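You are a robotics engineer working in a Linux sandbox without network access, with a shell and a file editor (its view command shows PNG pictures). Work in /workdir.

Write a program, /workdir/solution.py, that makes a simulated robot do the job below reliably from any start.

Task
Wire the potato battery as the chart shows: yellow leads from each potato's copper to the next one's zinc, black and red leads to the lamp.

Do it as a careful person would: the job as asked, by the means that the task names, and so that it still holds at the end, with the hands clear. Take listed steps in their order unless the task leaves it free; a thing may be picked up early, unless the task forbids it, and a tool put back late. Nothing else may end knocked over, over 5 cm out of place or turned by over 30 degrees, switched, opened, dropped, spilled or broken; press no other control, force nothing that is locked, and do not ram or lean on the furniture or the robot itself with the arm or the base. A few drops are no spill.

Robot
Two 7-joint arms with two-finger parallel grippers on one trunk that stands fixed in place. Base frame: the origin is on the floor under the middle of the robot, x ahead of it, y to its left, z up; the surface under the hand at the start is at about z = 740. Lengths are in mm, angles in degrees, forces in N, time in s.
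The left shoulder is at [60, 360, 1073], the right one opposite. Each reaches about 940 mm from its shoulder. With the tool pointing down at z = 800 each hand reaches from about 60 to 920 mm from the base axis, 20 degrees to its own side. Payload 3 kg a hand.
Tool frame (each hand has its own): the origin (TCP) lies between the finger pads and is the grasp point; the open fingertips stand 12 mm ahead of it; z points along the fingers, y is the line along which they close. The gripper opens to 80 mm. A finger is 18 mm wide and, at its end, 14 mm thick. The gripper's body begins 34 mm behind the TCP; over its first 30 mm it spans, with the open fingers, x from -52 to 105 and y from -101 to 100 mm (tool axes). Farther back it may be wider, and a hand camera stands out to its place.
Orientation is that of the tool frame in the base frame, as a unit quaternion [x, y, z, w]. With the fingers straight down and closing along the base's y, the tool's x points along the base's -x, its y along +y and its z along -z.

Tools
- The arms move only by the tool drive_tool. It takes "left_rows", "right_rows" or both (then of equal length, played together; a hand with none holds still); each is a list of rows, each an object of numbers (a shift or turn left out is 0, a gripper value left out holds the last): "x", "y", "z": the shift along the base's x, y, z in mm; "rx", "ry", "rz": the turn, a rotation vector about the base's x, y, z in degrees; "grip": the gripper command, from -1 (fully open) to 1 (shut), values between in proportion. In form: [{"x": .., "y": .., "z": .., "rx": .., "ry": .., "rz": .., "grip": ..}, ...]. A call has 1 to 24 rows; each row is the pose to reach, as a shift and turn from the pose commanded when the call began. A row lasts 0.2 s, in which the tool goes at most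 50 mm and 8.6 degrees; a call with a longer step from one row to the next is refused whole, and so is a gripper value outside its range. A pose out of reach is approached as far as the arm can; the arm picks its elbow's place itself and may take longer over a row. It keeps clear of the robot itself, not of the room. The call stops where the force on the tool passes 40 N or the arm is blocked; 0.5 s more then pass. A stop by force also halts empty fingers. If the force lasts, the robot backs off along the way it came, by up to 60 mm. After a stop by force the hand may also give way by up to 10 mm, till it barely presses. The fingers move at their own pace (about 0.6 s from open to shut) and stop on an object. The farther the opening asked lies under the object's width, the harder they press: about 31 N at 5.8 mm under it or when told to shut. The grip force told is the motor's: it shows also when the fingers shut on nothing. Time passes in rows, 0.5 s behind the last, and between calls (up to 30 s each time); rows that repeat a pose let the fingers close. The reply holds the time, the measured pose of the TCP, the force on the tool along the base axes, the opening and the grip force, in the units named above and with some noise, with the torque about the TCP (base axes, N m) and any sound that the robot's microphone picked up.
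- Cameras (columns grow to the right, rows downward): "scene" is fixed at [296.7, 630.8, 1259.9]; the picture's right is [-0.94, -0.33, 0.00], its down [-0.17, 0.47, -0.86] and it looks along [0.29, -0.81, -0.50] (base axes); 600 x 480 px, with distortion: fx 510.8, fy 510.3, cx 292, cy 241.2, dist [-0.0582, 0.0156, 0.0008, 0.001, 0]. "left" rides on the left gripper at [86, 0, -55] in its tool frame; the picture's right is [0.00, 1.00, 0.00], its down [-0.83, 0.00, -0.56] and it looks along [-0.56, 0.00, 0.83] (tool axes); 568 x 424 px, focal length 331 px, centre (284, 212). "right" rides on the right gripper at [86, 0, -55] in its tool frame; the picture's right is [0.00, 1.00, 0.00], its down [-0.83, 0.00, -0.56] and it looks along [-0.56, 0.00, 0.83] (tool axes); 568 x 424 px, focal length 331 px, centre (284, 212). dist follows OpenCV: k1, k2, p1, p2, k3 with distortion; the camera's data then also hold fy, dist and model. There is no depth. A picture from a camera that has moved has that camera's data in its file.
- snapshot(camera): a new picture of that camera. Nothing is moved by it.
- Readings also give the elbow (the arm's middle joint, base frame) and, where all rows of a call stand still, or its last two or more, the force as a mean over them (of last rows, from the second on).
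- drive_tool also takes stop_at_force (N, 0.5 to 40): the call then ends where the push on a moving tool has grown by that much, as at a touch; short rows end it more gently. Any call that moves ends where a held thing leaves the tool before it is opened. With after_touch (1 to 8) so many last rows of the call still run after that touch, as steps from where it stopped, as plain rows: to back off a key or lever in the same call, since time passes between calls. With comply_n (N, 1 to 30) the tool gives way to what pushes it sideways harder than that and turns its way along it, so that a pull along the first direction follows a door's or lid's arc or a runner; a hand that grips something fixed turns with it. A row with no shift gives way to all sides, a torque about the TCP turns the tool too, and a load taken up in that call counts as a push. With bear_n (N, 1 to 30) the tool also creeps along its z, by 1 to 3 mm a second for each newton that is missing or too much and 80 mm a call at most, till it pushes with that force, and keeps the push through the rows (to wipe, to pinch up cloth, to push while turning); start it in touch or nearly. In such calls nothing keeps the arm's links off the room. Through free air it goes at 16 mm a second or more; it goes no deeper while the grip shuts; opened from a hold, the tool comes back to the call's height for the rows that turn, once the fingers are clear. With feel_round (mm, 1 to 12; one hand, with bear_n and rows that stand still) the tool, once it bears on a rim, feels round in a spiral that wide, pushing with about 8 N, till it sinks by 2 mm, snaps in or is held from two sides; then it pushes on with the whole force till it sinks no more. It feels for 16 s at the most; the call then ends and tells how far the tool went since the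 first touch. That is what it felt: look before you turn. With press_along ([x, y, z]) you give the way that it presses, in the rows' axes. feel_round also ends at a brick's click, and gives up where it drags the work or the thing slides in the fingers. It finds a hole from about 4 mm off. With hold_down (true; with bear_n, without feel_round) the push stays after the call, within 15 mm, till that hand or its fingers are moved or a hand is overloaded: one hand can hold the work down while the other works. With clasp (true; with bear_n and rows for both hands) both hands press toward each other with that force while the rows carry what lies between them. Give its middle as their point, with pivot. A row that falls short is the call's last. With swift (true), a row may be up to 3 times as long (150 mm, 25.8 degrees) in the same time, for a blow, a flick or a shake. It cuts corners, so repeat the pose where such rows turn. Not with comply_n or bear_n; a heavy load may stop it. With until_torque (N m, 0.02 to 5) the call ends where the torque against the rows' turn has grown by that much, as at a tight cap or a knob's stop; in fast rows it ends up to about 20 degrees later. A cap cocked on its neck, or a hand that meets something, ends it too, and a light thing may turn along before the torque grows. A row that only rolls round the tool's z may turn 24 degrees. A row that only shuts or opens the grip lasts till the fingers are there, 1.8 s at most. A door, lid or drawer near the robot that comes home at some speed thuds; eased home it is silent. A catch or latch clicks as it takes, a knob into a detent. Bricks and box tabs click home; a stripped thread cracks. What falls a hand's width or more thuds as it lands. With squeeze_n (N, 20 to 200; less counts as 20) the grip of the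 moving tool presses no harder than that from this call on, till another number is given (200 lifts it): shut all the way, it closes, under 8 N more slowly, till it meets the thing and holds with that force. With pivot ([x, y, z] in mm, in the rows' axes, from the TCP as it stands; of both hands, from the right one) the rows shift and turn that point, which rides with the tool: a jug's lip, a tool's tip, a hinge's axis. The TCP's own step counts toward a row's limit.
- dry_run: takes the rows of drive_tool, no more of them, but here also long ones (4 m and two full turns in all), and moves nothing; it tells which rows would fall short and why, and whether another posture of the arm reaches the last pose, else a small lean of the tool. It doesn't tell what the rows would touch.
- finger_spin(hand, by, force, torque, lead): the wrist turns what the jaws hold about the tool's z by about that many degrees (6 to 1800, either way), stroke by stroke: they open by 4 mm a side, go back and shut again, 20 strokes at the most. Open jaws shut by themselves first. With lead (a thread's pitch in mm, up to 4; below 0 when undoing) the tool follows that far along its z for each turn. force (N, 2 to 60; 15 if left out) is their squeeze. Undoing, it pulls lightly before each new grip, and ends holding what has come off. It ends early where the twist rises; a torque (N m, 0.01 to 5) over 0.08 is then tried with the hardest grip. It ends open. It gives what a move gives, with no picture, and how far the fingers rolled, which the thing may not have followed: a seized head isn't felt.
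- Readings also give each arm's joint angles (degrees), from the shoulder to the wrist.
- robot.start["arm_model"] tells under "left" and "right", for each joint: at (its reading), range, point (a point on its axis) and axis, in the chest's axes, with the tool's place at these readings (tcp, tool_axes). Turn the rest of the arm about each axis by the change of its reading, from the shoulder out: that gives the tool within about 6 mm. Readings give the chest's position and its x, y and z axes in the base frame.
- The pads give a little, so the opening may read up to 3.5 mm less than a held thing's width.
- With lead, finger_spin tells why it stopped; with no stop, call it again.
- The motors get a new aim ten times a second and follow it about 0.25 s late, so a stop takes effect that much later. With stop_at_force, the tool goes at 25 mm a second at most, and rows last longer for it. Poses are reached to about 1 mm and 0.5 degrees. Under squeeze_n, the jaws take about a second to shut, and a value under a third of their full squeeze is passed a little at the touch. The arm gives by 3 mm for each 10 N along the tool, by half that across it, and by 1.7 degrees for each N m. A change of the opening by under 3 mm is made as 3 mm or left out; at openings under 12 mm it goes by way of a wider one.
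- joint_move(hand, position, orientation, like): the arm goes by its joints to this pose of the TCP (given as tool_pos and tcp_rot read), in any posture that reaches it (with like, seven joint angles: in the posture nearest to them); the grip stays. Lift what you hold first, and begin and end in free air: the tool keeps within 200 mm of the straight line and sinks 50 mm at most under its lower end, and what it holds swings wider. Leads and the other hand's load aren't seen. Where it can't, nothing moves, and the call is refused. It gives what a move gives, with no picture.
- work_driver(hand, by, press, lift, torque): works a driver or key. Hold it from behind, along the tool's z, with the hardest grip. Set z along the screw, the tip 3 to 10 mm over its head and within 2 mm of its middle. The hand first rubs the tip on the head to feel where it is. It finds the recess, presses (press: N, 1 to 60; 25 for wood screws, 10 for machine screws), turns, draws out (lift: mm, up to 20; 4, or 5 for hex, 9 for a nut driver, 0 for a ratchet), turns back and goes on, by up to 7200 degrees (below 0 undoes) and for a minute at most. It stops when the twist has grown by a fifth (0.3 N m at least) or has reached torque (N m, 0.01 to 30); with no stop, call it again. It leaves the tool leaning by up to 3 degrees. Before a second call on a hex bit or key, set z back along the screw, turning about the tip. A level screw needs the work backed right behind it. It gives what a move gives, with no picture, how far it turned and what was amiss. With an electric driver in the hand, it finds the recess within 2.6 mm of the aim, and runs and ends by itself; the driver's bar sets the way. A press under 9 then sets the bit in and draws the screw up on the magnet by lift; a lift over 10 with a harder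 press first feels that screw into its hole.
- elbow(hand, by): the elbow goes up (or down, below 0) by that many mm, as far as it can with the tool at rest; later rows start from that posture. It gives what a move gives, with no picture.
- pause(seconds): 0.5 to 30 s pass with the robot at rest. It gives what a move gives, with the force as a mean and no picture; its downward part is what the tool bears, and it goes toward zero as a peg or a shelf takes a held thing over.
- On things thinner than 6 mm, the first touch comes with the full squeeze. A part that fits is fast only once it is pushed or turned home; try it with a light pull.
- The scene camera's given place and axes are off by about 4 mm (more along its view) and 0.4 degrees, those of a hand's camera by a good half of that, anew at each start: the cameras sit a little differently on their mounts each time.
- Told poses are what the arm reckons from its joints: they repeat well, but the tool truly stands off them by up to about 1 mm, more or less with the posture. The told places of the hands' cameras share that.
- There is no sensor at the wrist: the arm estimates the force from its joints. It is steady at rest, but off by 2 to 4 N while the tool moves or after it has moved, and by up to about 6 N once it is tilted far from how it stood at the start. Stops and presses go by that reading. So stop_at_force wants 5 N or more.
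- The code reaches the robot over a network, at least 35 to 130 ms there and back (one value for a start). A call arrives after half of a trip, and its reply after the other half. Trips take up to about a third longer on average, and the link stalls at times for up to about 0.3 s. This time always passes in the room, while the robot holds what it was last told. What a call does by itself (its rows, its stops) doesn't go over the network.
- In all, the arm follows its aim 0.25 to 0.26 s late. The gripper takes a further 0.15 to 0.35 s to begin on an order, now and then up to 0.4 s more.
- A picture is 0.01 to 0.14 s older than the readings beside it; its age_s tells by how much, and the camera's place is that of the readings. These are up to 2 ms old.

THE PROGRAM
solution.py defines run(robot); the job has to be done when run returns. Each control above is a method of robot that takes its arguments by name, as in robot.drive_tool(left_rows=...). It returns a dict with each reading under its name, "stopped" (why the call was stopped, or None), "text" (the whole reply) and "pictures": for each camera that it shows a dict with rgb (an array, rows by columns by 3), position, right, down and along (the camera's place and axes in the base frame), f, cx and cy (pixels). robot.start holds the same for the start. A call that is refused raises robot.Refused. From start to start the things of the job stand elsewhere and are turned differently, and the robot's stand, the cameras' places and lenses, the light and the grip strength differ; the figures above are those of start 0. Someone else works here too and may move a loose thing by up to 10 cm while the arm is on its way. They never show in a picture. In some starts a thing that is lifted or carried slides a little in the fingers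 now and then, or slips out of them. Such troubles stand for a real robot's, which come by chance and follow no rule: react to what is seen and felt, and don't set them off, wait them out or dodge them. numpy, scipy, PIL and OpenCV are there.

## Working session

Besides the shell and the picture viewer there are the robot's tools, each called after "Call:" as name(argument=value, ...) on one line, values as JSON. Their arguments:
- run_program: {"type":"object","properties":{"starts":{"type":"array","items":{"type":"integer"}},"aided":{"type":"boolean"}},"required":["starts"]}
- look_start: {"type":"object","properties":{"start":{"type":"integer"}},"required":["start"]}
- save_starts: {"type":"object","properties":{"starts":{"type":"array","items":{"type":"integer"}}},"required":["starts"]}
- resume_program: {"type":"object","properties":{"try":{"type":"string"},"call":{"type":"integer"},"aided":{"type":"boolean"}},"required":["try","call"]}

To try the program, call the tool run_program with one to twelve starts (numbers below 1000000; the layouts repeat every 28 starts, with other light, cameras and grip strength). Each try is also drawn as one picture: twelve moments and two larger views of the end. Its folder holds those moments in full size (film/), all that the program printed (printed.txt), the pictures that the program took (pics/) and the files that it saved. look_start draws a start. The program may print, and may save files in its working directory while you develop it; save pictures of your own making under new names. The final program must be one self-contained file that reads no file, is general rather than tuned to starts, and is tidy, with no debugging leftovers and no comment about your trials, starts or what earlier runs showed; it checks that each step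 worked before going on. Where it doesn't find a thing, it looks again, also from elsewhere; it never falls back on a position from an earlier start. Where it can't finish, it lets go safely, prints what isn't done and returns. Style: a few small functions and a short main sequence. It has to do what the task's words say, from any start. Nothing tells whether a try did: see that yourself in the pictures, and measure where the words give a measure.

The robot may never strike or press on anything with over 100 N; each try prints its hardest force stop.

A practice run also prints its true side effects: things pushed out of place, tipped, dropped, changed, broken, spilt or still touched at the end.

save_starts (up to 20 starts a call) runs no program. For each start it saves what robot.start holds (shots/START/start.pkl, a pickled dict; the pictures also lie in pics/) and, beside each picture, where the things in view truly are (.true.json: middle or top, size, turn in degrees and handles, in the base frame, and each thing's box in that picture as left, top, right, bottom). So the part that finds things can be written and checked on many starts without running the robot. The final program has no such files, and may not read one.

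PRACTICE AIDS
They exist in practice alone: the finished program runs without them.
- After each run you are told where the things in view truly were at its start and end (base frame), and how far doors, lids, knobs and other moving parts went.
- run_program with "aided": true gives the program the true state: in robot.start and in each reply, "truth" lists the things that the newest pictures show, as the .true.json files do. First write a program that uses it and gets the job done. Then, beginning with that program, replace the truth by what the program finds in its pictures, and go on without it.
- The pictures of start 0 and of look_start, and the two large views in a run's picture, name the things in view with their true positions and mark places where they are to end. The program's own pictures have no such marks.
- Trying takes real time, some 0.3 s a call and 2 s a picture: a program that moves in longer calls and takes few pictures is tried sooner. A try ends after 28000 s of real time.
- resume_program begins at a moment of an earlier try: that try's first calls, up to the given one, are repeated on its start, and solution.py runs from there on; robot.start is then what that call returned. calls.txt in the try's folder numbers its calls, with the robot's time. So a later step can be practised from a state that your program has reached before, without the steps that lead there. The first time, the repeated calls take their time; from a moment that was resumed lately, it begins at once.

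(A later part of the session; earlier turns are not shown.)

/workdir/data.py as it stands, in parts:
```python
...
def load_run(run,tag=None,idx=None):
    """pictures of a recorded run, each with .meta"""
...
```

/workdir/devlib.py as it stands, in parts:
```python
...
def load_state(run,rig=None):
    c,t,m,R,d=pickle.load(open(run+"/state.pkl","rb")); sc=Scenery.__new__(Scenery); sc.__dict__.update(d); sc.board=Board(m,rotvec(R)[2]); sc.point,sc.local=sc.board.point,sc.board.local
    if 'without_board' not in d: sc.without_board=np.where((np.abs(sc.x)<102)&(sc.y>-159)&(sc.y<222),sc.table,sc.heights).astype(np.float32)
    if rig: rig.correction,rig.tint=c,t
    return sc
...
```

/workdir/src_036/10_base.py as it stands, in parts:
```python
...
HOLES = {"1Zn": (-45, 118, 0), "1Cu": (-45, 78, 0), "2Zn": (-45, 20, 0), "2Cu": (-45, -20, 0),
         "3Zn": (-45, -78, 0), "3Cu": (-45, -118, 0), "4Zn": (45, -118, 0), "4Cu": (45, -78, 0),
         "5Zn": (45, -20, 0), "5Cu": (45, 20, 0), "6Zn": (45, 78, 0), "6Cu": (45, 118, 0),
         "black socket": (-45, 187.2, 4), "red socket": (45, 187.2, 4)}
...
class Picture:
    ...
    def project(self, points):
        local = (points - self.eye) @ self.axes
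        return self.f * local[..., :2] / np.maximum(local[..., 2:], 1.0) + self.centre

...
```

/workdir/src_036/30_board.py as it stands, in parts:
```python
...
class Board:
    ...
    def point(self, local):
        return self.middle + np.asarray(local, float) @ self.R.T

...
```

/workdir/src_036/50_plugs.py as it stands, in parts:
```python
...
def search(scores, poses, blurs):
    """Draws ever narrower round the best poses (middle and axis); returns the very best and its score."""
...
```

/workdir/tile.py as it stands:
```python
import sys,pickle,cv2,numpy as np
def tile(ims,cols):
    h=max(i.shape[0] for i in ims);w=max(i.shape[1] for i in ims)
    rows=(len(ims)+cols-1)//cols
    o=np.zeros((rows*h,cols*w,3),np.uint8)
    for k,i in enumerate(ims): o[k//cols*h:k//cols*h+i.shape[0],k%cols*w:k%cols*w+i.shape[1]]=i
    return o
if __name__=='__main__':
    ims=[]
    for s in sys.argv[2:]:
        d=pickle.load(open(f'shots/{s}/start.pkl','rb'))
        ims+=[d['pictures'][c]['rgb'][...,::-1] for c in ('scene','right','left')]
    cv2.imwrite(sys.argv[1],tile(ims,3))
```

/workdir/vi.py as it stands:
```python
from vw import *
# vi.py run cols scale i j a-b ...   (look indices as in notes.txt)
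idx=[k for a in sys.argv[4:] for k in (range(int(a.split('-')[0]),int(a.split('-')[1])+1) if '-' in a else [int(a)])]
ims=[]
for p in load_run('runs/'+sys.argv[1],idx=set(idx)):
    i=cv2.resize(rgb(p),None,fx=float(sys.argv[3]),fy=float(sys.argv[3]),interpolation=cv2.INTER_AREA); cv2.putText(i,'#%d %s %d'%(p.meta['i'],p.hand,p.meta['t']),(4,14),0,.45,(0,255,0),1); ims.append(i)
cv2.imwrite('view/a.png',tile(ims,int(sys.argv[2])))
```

View /workdir/view/b1.png

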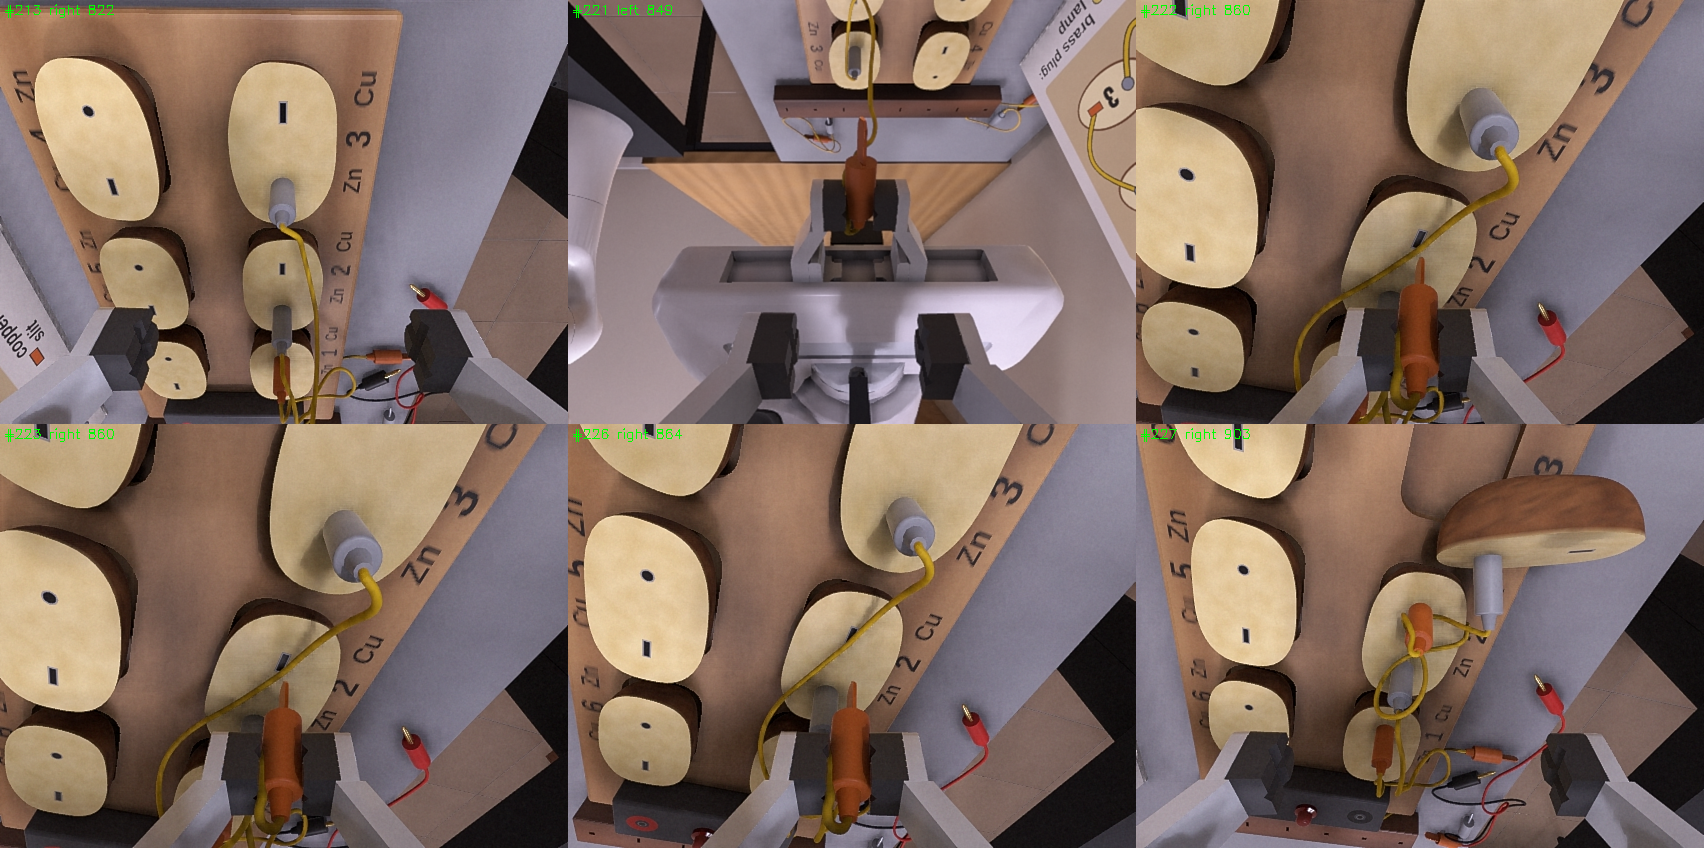

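View /workdir/view/b2.png

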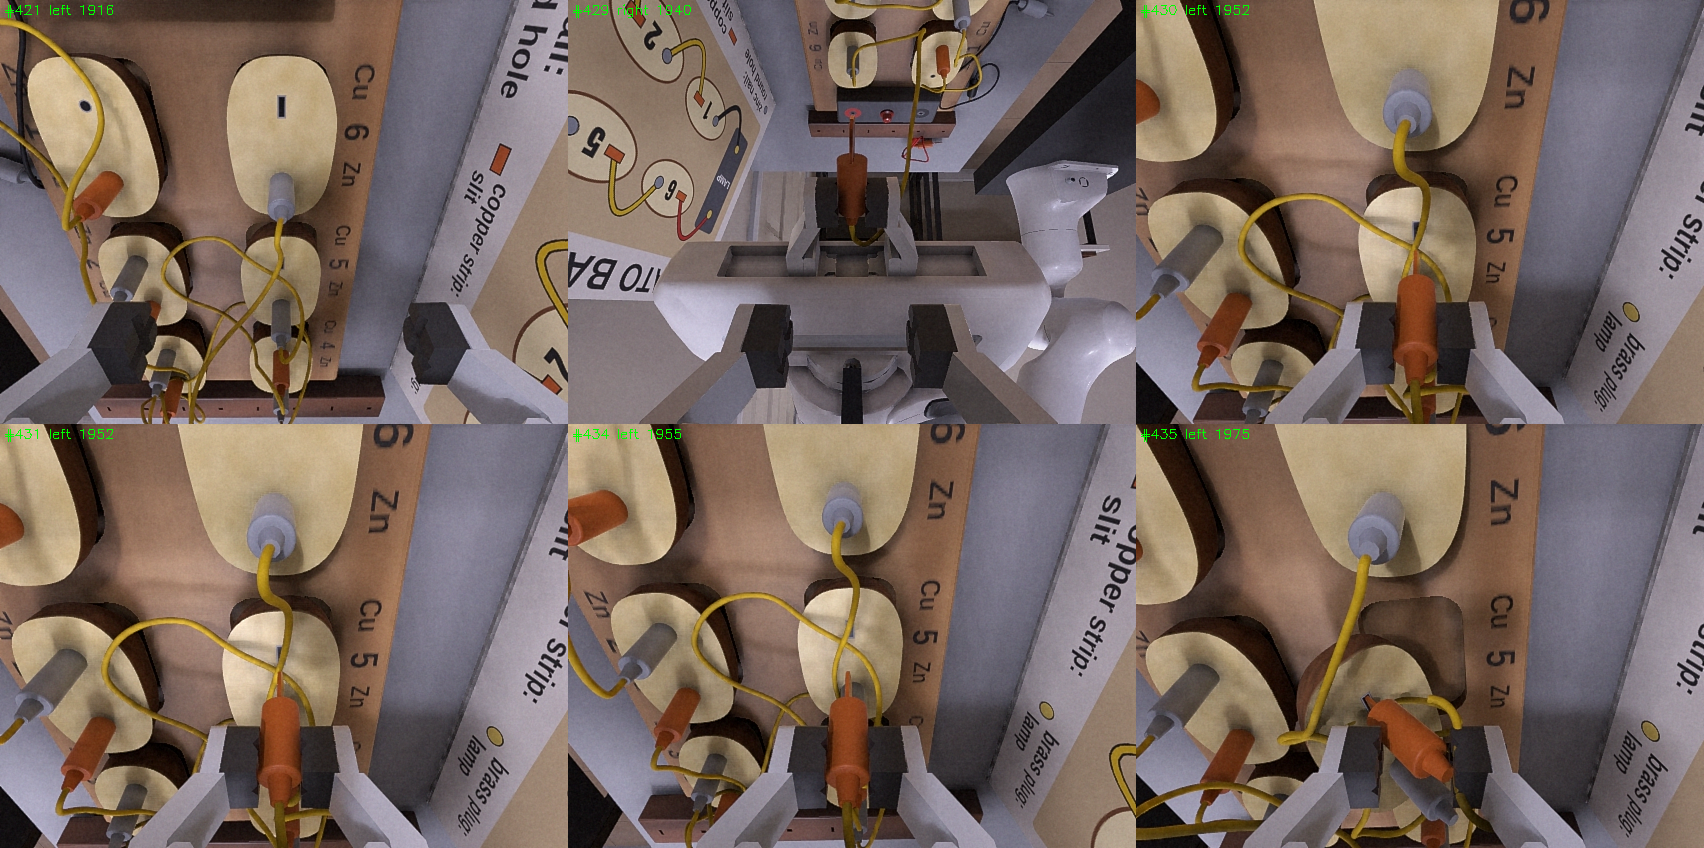

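View /workdir/view/b3.png

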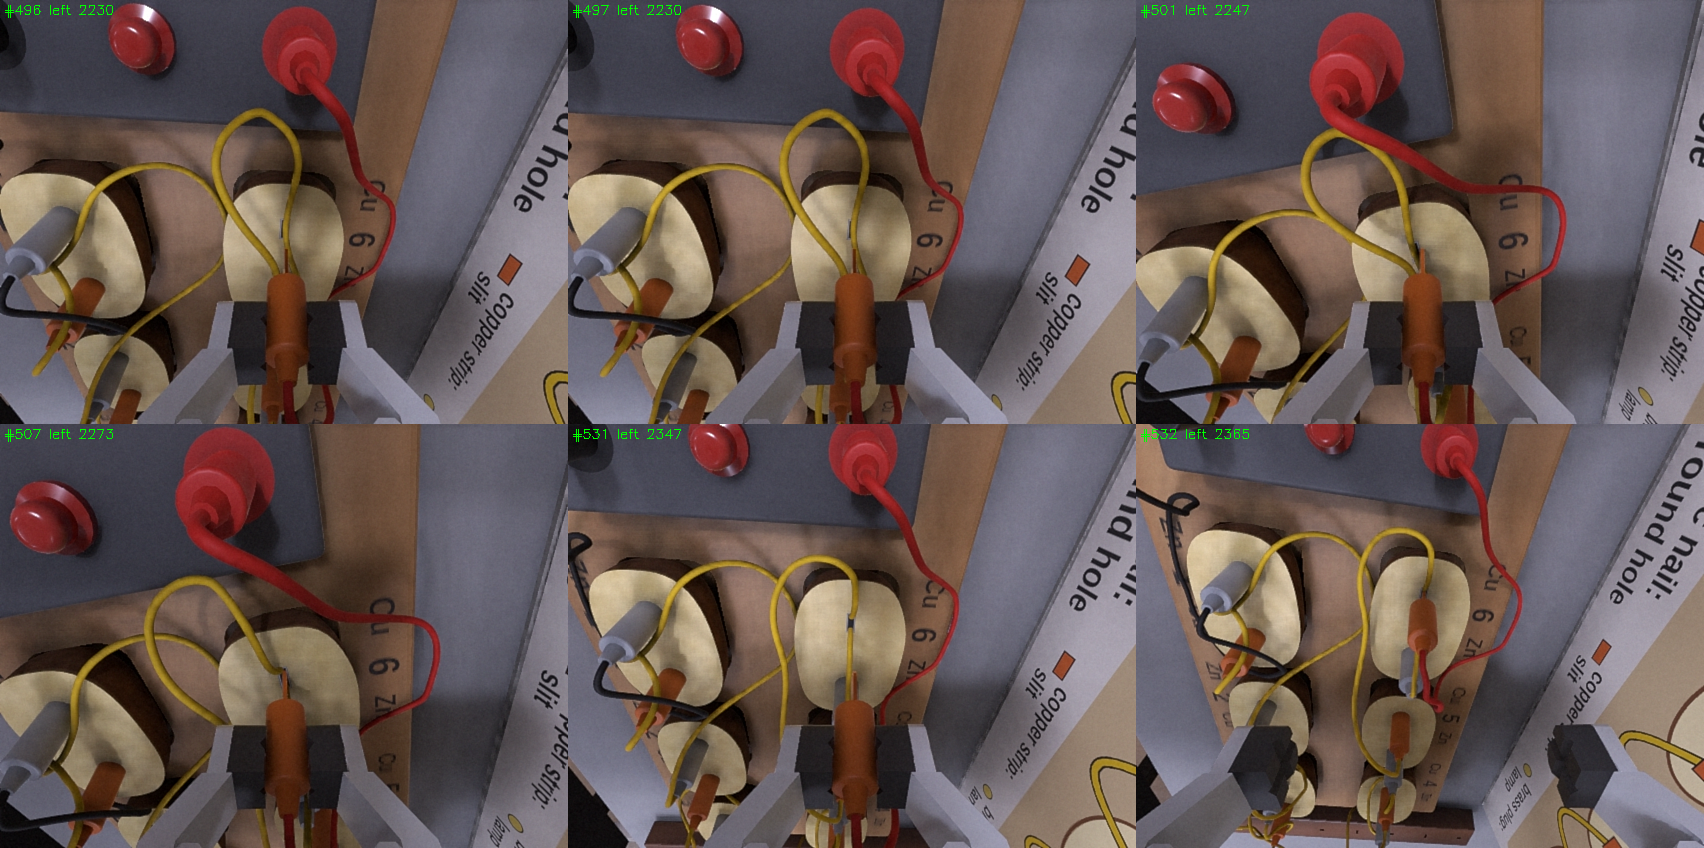

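View /workdir/view/b4.png

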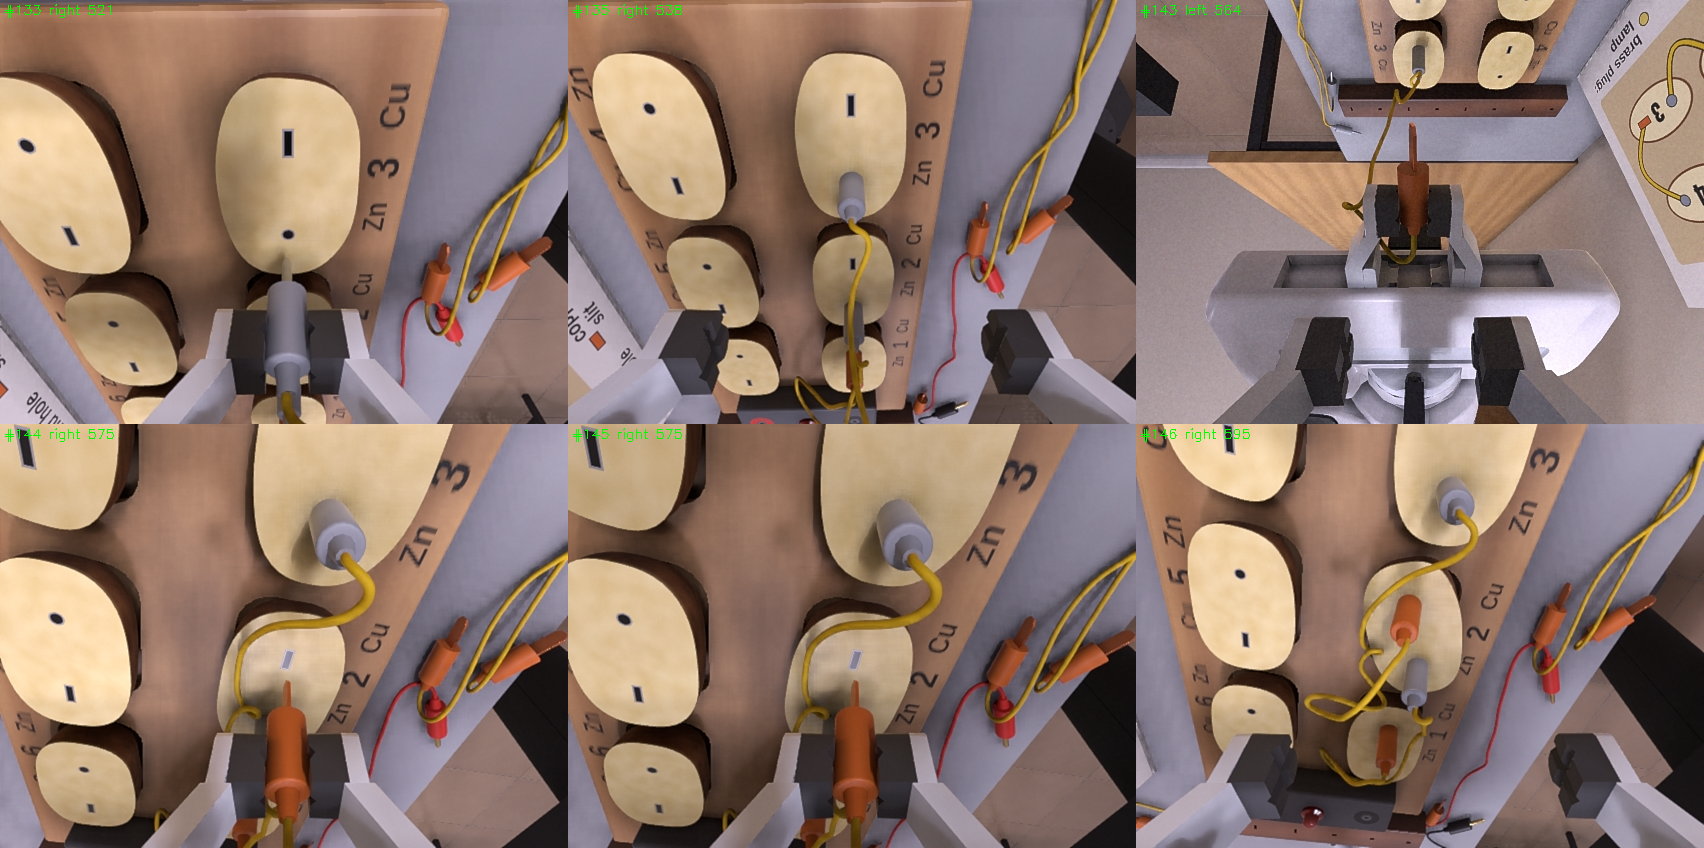

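```bash
cd /workdir && cat > t70.py <<'E'
import glob,re,collections
rows=[]
for r in sorted(glob.glob('runs/03[256]_start*')):
    try: L=open(r+'/notes.txt').read().split('\n')
    except: continue
    none=miss=pop=0; nth=0; first=None; probes=[]
    for l in L:
        w=l.split()
        if len(w)<3: continue
        k=w[2]
        if k=='GRASP': nth=0; none=miss=pop=0; first=None; probes=[]
        if k=='hold' and first is None: first=w[1]
        if k=='sight' and w[3]=='None' and not miss: none+=1
        if k=='miss': miss+=1
        if k=='probe': probes.append(l)
        if k=='SOUND' and 'pop' in l: pop+=1
        if k in('SEATED','UNSNAPPED') or (k=='SETBACK' and first):
            name=w[3] if k!='SETBACK' else 'FAIL'
            rows.append((r.split('/')[1],name,nth,none,miss,pop,first,len(probes))); nth+=1; none=miss=pop=0; first=None; probes=[]
c=collections.Counter()
for r in rows:
    kind=r[1][1:] if r[1][0].isdigit() else r[1]
    c[kind,r[2],min(r[3],4)>=4,r[4]>0]+=1
for k in sorted(c): print(k,c[k])
for r in rows:
    if r[4] or r[5] or r[7]>4 or r[3]>=4: print(r)
E
python t70.py
```

```text
('Cu', 0, False, False) 80
('Cu', 0, False, True) 1
('Cu', 0, True, False) 4
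('Cu', 0, True, True) 2
('Cu', 1, False, False) 88
('Cu', 1, False, True) 4
('Cu', 1, True, False) 20
('Cu', 1, True, True) 4
('FAIL', 0, False, True) 1
('FAIL', 1, False, True) 1
('FAIL', 1, True, False) 1
('Zn', 0, False, False) 132
('Zn', 0, False, True) 1
('Zn', 0, True, False) 3
('Zn', 1, False, False) 68
('Zn', 1, True, False) 2
('black', 0, False, False) 5
('black', 1, False, False) 27
('red', 0, False, False) 16
('red', 0, False, True) 2
('red', 1, False, False) 10
('red', 1, True, False) 1
('032_start112', '1Cu', 1, 4, 1, 0, '#85', 5)
('032_start114', '2Cu', 1, 4, 0, 0, '#149', 3)
('032_start114', '5Cu', 1, 0, 3, 0, '#372', 6)
('032_start114', 'red', 1, 4, 0, 0, '#486', 3)
('032_start117', '2Cu', 1, 0, 0, 0, '#167', 5)
('032_start117', '5Cu', 0, 4, 0, 0, '#376', 4)
('032_start118', '2Cu', 1, 4, 0, 0, '#140', 3)
('032_start118', 'red', 0, 0, 1, 0, '#453', 4)
('032_start120', '1Cu', 1, 4, 0, 0, '#85', 5)
('032_start120', '2Cu', 1, 0, 0, 0, '#146', 6)
('032_start120', '4Cu', 1, 4, 0, 0, '#294', 3)
('032_start120', '6Cu', 0, 0, 0, 0, '#464', 5)
('032_start124', '1Cu', 1, 4, 0, 0, '#88', 2)
('032_start124', '4Cu', 1, 0, 5, 0, '#298', 12)
('032_start124', '6Cu', 1, 0, 0, 0, '#503', 5)
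('032_start126', '5Cu', 1, 4, 0, 0, '#329', 4)
('032_start126', '6Cu', 0, 0, 0, 0, '#455', 5)
('032_start128', '4Cu', 0, 4, 4, 0, '#384', 7)
('032_start129', '4Cu', 1, 1, 1, 0, '#291', 4)
('032_start129', '6Zn', 1, 4, 0, 0, '#497', 3)
('032_start129', '6Cu', 0, 0, 0, 0, '#602', 5)
('032_start130', '3Cu', 1, 0, 11, 0, '#206', 27)
('032_start130', '4Cu', 1, 0, 0, 0, '#294', 5)
('032_start130', '5Cu', 0, 2, 1, 0, '#346', 4)
('032_start130', '6Cu', 1, 0, 0, 0, '#466', 6)
('032_start131', '4Cu', 1, 4, 1, 0, '#285', 5)
('032_start131', '6Cu', 0, 0, 0, 0, '#486', 6)
('032_start132', '4Cu', 1, 4, 0, 0, '#265', 3)
('032_start132', '5Cu', 1, 4, 1, 0, '#323', 5)
('032_start132', 'FAIL', 1, 0, 12, 0, '#440', 23)
('035_start168', '6Cu', 0, 0, 0, 0, '#597', 6)
('035_start169', '1Cu', 0, 0, 0, 0, '#79', 7)
('035_start169', '4Cu', 0, 4, 0, 0, '#252', 3)
('035_start169', '6Cu', 0, 0, 0, 0, '#472', 5)
('035_start172', '3Cu', 1, 0, 0, 0, '#198', 6)
('035_start172', '4Cu', 1, 4, 0, 0, '#254', 3)
('035_start172', '1Zn', 0, 4, 0, 0, '#399', 6)
('035_start175', '4Cu', 0, 4, 0, 0, '#256', 2)
('035_start175', '5Cu', 1, 0, 0, 0, '#323', 5)
('035_start175', '1Zn', 0, 4, 0, 0, '#368', 3)
('035_start175', '6Cu', 0, 0, 0, 0, '#430', 5)
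('035_start178', '4Cu', 1, 4, 0, 0, '#261', 3)
('035_start178', '5Cu', 1, 4, 0, 0, '#323', 3)
('035_start178', '1Zn', 0, 3, 1, 0, '#371', 3)
('035_start179', 'red', 0, 0, 1, 0, '#480', 4)
('035_start181', '6Zn', 0, 4, 0, 0, '#370', 3)
('035_start183', '4Cu', 1, 4, 0, 0, '#261', 3)
('035_start183', '5Cu', 1, 4, 0, 0, '#322', 2)
('035_start188', '4Cu', 0, 0, 0, 0, '#286', 5)
('035_start188', '6Cu', 0, 4, 0, 0, '#660', 4)
('035_start195', '1Cu', 1, 0, 0, 0, '#92', 5)
('035_start195', '2Cu', 1, 1, 0, 0, '#151', 5)
('035_start195', '4Cu', 1, 4, 0, 0, '#266', 6)
('035_start195', '5Cu', 0, 0, 0, 0, '#322', 5)
('035_start195', 'FAIL', 0, 2, 12, 0, '#568', 90)
('036_start198', '2Cu', 1, 4, 0, 0, '#143', 3)
('036_start198', '5Cu', 1, 0, 0, 0, '#337', 6)
('036_start198', '6Cu', 0, 0, 0, 0, '#441', 5)
('036_start201', '2Cu', 1, 4, 0, 0, '#221', 3)
('036_start201', '4Cu', 0, 1, 0, 0, '#368', 9)
('036_start202', '2Cu', 1, 0, 0, 1, '#144', 3)
('036_start202', '3Cu', 0, 0, 0, 0, '#197', 7)
('036_start204', '4Cu', 1, 4, 0, 0, '#371', 3)
('036_start208', '5Cu', 1, 0, 0, 0, '#362', 7)
('036_start208', '6Cu', 1, 4, 5, 1, '#496', 47)
('036_start210', '2Zn', 1, 4, 0, 0, '#118', 3)
('036_start210', '3Cu', 1, 0, 0, 0, '#240', 5)
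('036_start212', '2Cu', 0, 0, 0, 0, '#246', 5)
('036_start212', '4Cu', 1, 4, 0, 0, '#369', 3)
('036_start212', 'FAIL', 1, 4, 0, 1, '#430', 8)
('036_start212', '5Cu', 0, 4, 2, 0, '#545', 15)
('036_start213', '2Cu', 1, 4, 0, 2, '#222', 6)
('036_start215', '4Cu', 1, 0, 0, 0, '#305', 5)
('036_start217', '1Cu', 1, 4, 0, 0, '#88', 5)
('036_start217', '5Cu', 1, 4, 0, 0, '#355', 3)
('036_start218', '1Cu', 0, 0, 0, 0, '#137', 6)
```

```bash
cd /workdir && cat vw.py && cat t66.py
```

```text
from data import *
from tile import tile
def label(p,s):
    i=cv2.resize(rgb(p),None,fx=s,fy=s,interpolation=cv2.INTER_AREA if s<1 else cv2.INTER_CUBIC); cv2.putText(i,p.file.split('start')[1].split('/')[0]+' '+p.meta['tag']+' '+os.path.basename(p.file)[:-4],(4,14),0,.42,(0,255,0),1); return i
if __name__=='__main__':
    # vw.py cols scale regex runs...
    import re
    ims=[label(p,float(sys.argv[2])) for r in sys.argv[4:] for p in load_run(r,lambda t:re.match(sys.argv[3],t))]
    print(len(ims)); cv2.imwrite('view/a.png',tile(ims,int(sys.argv[1])))
from lay import *
import re
def near_tip(picture, hole, R):
    """per lateral offset: most cord-like value on the tip's way"""
    cords = np.maximum(cord_map(picture, "yellow"), cord_map(picture, "red"))
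    pts = hole + np.arange(-16., 17)[:, None, None, None] * R[:, 1] + box_points([0],[0],np.arange(1., 12, 1))[None,:,None] + np.array([-3.,0,3])[:,None]*R[:,0]
    return picture.lookup(cords, pts).max((1, 2))
out=[]
for r in sorted(glob.glob('runs/03[45]_start*')):
    L=open(r+'/notes.txt').read().split('\n'); ev=[]; cur=None
    for l in L:
        w=l.split()
        if len(w)<3: continue
        if 'DEV DROP' in l and '034' in r: break
        if w[2]=='taken': cur=dict(copper='[0 0 0]' not in l,idx=[],miss=0,done=False,probes=[])
        elif cur and w[2]=='sight' and not cur['miss']: cur['idx'].append(int(w[1][1:]))
        elif cur and w[2]=='probe' and not cur['miss']: cur['probes'].append(w[4])
        elif cur and w[2]=='miss': cur['miss']+=1
        elif cur and w[2] in('SEATED','UNSNAPPED','SETBACK'):
            if cur['copper'] and cur['idx']: cur['name']=w[3] if w[2]!='SETBACK' else '6Cu'; ev.append(cur)
            cur=None
    sc=load_state(r); pics={p.meta['i']:p for p in load_run(r,idx={i for e in ev for i in e['idx']})}
    for e in ev:
        hole=sc.board.point(HOLES[e['name']]); ps=[pics[i] for i in e['idx']]
        prof=[near_tip(p,hole,p.pose[1]) for p in ps]; c=[q[13:20].max() for q in prof]
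        p=ps[0]; u,v=p.project(hole).astype(int); im=cv2.resize(rgb(p)[v-45:v+75,u-60:u+60],None,fx=1.5,fy=1.5)
        cv2.putText(im,'%s#%d m%d'%(r[14:],e['idx'][0],e['miss']),(2,12),0,.42,(0,160,0),1); cv2.putText(im,' '.join('%.1f'%x for x in c),(2,174),0,.42,(255,0,0),1)
        out.append((c[0],min(c),e['miss'],im))
out.sort(key=lambda o:-o[0]); print(len(out),[round(float(o[0]),2) for o in out[:50]]); print('misses',[(round(float(o[0]),2),o[2]) for o in out if o[2]])
cv2.imwrite('view/a.png',tile([o[3] for o in out[:32]],8))
```

```bash
cd /workdir && cat > t71.py <<'E'
from lay import *
import re,pickle
def events(pattern):
    for r in sorted(glob.glob(pattern)):
        L=open(r+'/notes.txt').read().split('\n'); ev=[]; cur=None; nth=0
        for l in L:
            w=l.split()
            if len(w)<3: continue
            if 'DEV DROP' in l: break
            if w[2]=='GRASP': nth=0
            if w[2]=='taken': cur=dict(run=r,copper='[0 0 0]' not in l,idx=[],miss=0,probes=[],none=0,nth=nth,pop=0); nth+=1
            elif cur and w[2]=='hold' and not cur['miss']:
                cur['hand']=w[3]; cur['held']=np.array([float(x) for x in re.search(r'\[(.*?)\]',l).group(1).split()]); cur['ax']=float(l.split(']')[1].split()[0])
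            elif cur and w[2]=='sight' and not cur['miss']: cur['idx'].append(int(w[1][1:])); cur['none']+=w[3]=='None'
            elif cur and w[2]=='probe' and not cur['miss']: cur['probes'].append(w[4])
            elif cur and w[2]=='miss': cur['miss']+=1
            elif cur and 'pop' in l: cur['pop']+=1
            elif cur and w[2] in('SEATED','UNSNAPPED','SETBACK'):
                if cur['idx']: cur['name']=(w[3]+' socket' if w[3] in('red','black') else w[3]) if w[2]!='SETBACK' else '5Cu'; cur['after']=int(w[1][1:]); ev.append(cur)
                cur=None
        yield r,ev
if __name__=='__main__':
    out=[]
    for r,ev in events('runs/03[56]_start*'):
        ev=[e for e in ev if e['none']>=2 or e['miss']]
        sc=load_state(r); pics={p.meta['i']:p for p in load_run(r,idx={i for e in ev for i in e['idx']})}
        for e in ev:
            hole=sc.board.point(HOLES[e['name']]); p=pics[e['idx'][0]]
            u,v=p.project(hole).astype(int); im=cv2.resize(rgb(p)[v-110:v+90,u-100:u+100],None,fx=1.15,fy=1.15)
            cv2.putText(im,'%s#%d %s %s n%d m%d p%d'%(r[14:],e['idx'][0],e['name'][:3],e['hand'][0],e['nth'],e['miss'],e['pop']),(2,12),0,.42,(0,255,0),1)
            cv2.putText(im,e['probes'][0],(2,224),0,.45,(255,255,0),1)
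            out.append(im)
    print(len(out)); cv2.imwrite('view/a.png',tile(out,7))
E
python t71.py
```

```text
37
```

View /workdir/view/a.png

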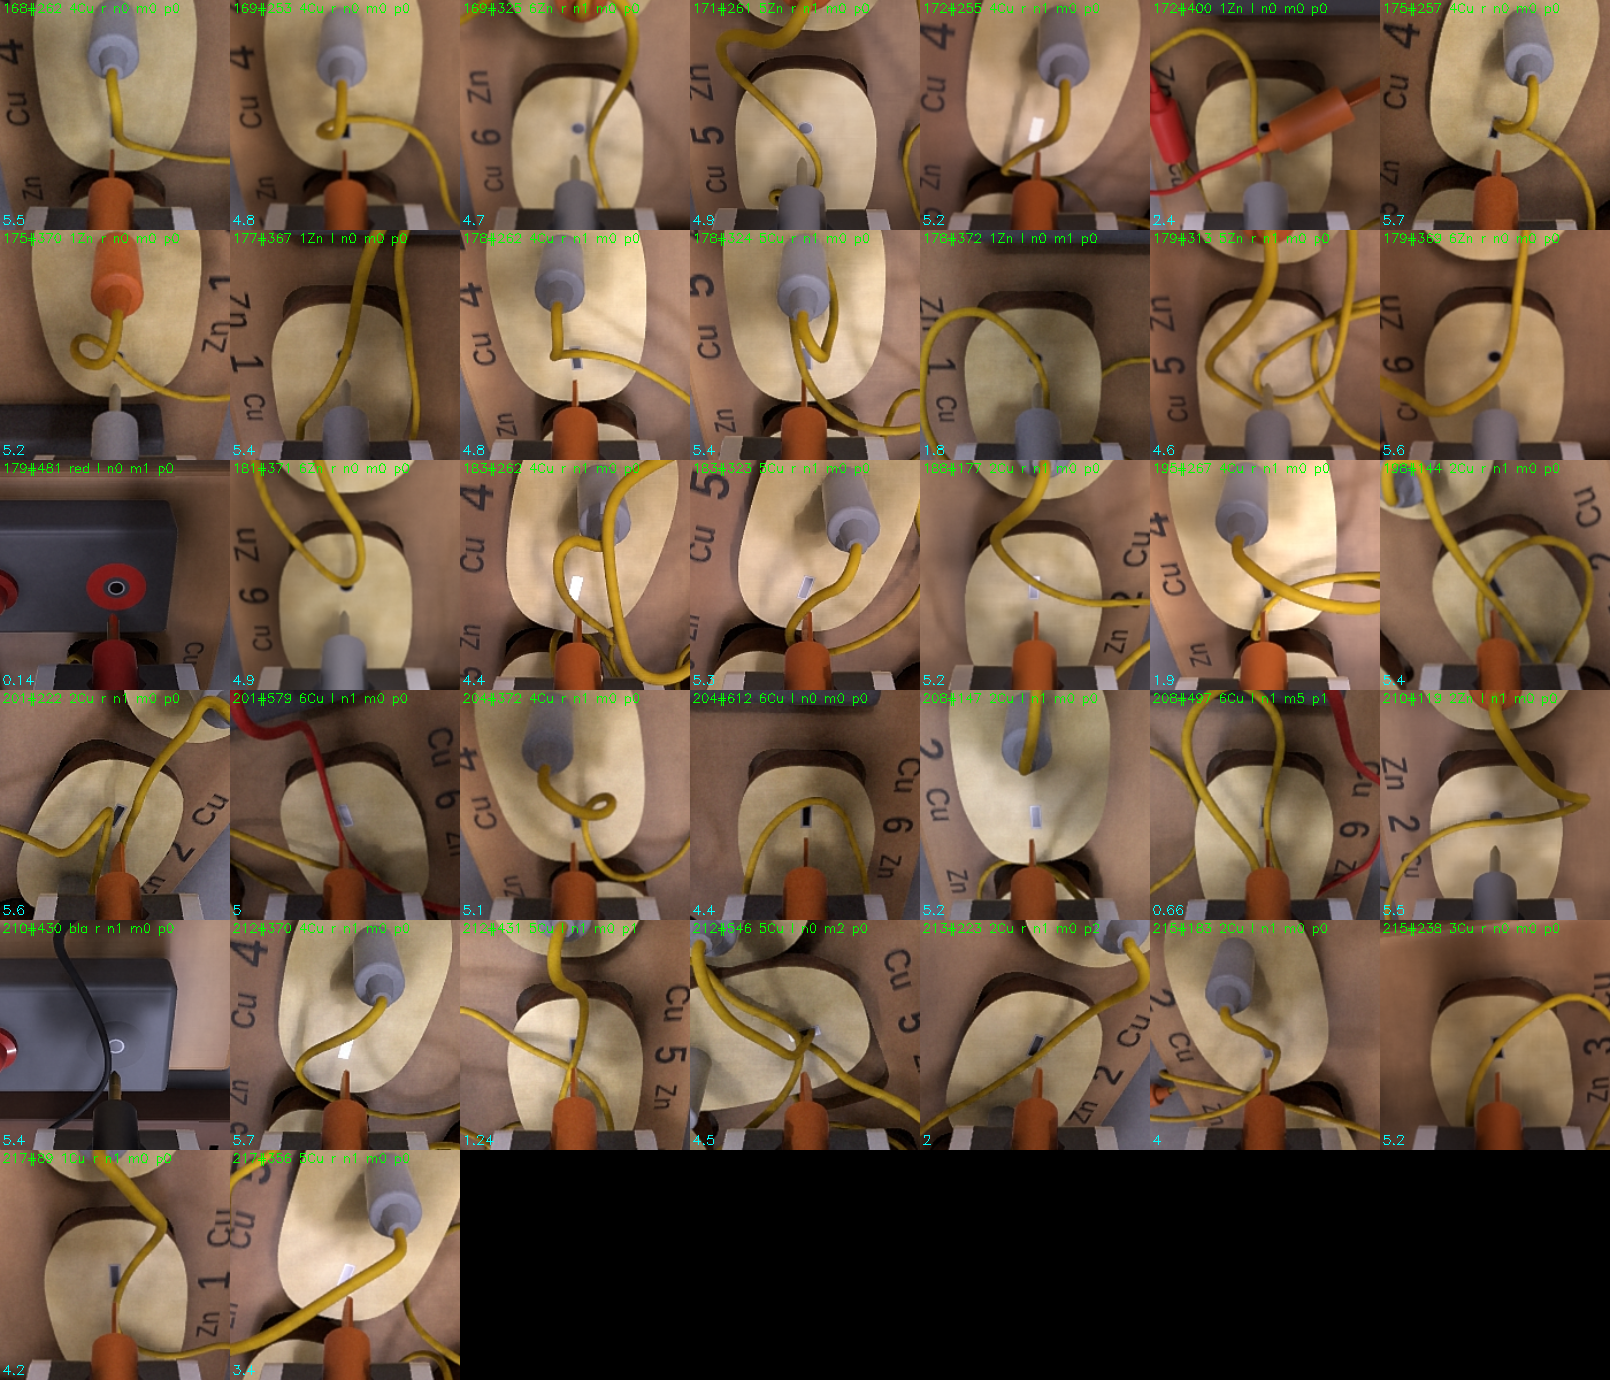

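```bash
cd /workdir && awk '$1>=100 && $1<=365' runs/036_start218/notes.txt | grep -v -E "drift|plain" | cut -c1-200; awk '$1>=1130 && $1<=1440' runs/036_start218/notes.txt | grep -v -E "drift|plain|stands" | cut -c1-170; grep -h " board " runs/036_start218/notes.txt; head -3 runs/036_start218/calls.txt; grep -n -i "force" runs/036_start218/calls.txt | grep -v stop_at | head
```

```text
 103 #53 board [-0.42 -0.15 0.06] -1.6
 103 #53 GRASP yellow right ['left', 'right'] None [108 -101 -22] -199.6 o13
 144 #54 STOP stopped in row 1 (right hand): the force on the tool passed its limit  [-1.5 0.2 0] [-0.4 0.6 1.5]
 145 #54 SETBACK the fingers met something
 192 #77 board [-0.44 -0.01 0.08] -1.6
 192 #77 GRASP yellow right ['left', 'right'] None [93 -110 -18] -158.1 o32
 229 #78 STOP stopped in row 6 (right hand): the force on the tool passed its limit  [-1.1 0.2 -0.8] [1.5 0.3 1.7]
 232 #78 closed 0.3 [-0.6 -1.5 5.1]
 262 #83 hang copper 0.87 [5 -16 -251] 23 zinc 0.92 [-7 12 -94] 16 [62, 0, 0]
 268 #86 near copper 0.81 0.69 [-0.02 0.35 -0.94] [-0.14 -0.93 -0.34] 
 284 #87 STOP reach  row 1
 285 #87 SETBACK a move fell short (out of reach)
 288 #89 STOP reach  row 1
 361 #110 board [-0.45 -0.03 0.05] -1.6
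 361 #110 GRASP yellow left ['left', 'right'] None [-108 -177 -36] -15.2 o13
1141 #257 board [-0.38 -0.09 0.04] -1.49
1141 #257 GRASP yellow right ['right'] zinc [135 -150 -39] -74.7 o44
1178 #258 closed 11.6 [-0.5 0.6 -0.7]
1207 #263 hang copper 1.04 [5 22 -322] 19 [95, 0, 0]
1212 #266 near copper 0.89 0.66 [-0.28 -0.15 -0.95] [-0.42 -0.87 0.27] 
1239 #270 behind 0.92 0.68 [-14.2 0.61 -0.67] 0 
1254 #275 taken 11.9 [0.04 0 9.1] 0 [-0.83 -0.55 -0.02]
1268 #278 hang zinc 0.9 [10 5 -280] 15 [70, 0, 0]
1272 #281 near zinc 0.85 0.66 [-0.18 0.11 -0.98] [0 0 0] 
1289 #283 hold right 11.9 0.77 [-0.24 0.24 9.2] 0.01 
1289 #284 sight [0 0.12 -0]
1294 #284 probe 6 5.5 0 [-1.1 -3.7 5.6]
1295 #284 probe 8 7 0 [-1.6 -3.2 7]
1296 #284 probe 10 9.8 0 [-2.6 -2.5 4.4]
1304 #284 push False 811.4 [-2.6 -0.5 25.4]
1304 #284 eased 0 [0.4 2.8 4.4]
1322 #284 STOP stopped in row 2 (right hand): the force on the tool passed its limit  [-4 0.7 -0.8] [-1.1 -1.6 4.6]
1322 #284 push True 826.8 [-1.1 -1.6 4.6]
1323 #284 eased 0 [-2.6 -1.8 8.2]
1329 #285 SEATED 3Cu
1345 #288 behind 0.76 0.6 [-14.7 -0.36 1.08] -0.02 
1354 #288 taken 11.9 [1.09 -0 6.8] 0 [0 0 0]
1363 #289 hold right 11.9 0.6 [0.84 -0.15 7.5] -0 
1363 #290 sight [-0.14 -0.13 0]
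1368 #290 probe 6 6 0 [-0.1 1.5 1.1]
1369 #290 probe 8 7.4 0 [-1.3 1.8 1]
1376 #290 push True 808 [-2.2 -1.3 10.1]
1377 #290 eased 0 [-2.2 -1.3 9.4]
1383 #291 SEATED 4Zn
1435 #312 board [-0.5 -0.05 0.05] -1.45
1435 #312 GRASP yellow left ['left', 'right'] None [-99 168 -19] -9 o13
 103 #53 board [-0.42 -0.15 0.06] -1.6
 192 #77 board [-0.44 -0.01 0.08] -1.6
 361 #110 board [-0.45 -0.03 0.05] -1.6
 647 #166 board [-0.4 -0.03 0.05] -1.5
 860 #201 board [-0.46 -0.21 0.06] -1.5
1141 #257 board [-0.38 -0.09 0.04] -1.49
1435 #312 board [-0.5 -0.05 0.05] -1.45
1725 #371 board [-0.37 -0.05 0.04] -1.41
2001 #429 board [-0.39 0.04 0.07] -1.34
2299 #482 board [-0.44 -0.13 0.04] -1.31
2377 #506 board [-0.37 0.01 0] -1.3
2655 #566 board [-0.47 -0.07 0.04] -1.27
1 2.2 s drive_tool
2 2.3 s snapshot
3 2.4 s snapshot
```

```bash
cd /workdir && for a in "201 83 107" "204 79 103" "213 54 161" "218 54 483" "219 169"; do set -- $a; s=$1; shift; python vi.py 036_start$s 2 0.75 $@; cp view/a.png view/m$s.png; done; python - <<'E'
import cv2,numpy as np
ims=[cv2.imread('/workdir/view/m%d.png'%s) for s in (201,204,213,218,219)]
h,w=ims[0].shape[:2]
ims=[np.pad(i,((0,h-i.shape[0]),(0,w-i.shape[1]),(0,0))) for i in ims]+[np.zeros_like(ims[0])]
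cv2.imwrite('/workdir/view/a.png',np.vstack([np.hstack(ims[i:i+2]) for i in (0,2,4)]))
E
```

```text
(no output)
```

View /workdir/view/a.png

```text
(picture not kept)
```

```bash
cd /workdir; ls runs/036_start218 | head -20; cat runs/036_start218/printed.txt | head -20; grep -v -E "^[0-9]+ [0-9.]+ s (drive_tool|snapshot|pause|dry_run|joint_move|elbow)$" runs/036_start218/calls.txt | head -20; grep -h -E "closed|fingers met|met something" runs/03[256]_start*/notes.txt | awk '{print $3}' | sort | uniq -c
```

```text
calls.txt
film
film.png
jobs.pkl
looks.pkl
notes.txt
pics
printed.txt
solution.py
state.pkl
145 s: the fingers met something
285 s: a move fell short (out of reach)
782 s: no plug was seen hanging clear
2328 s: the fingers met something
END 14 2654.7
     33 SETBACK
    344 closed
```

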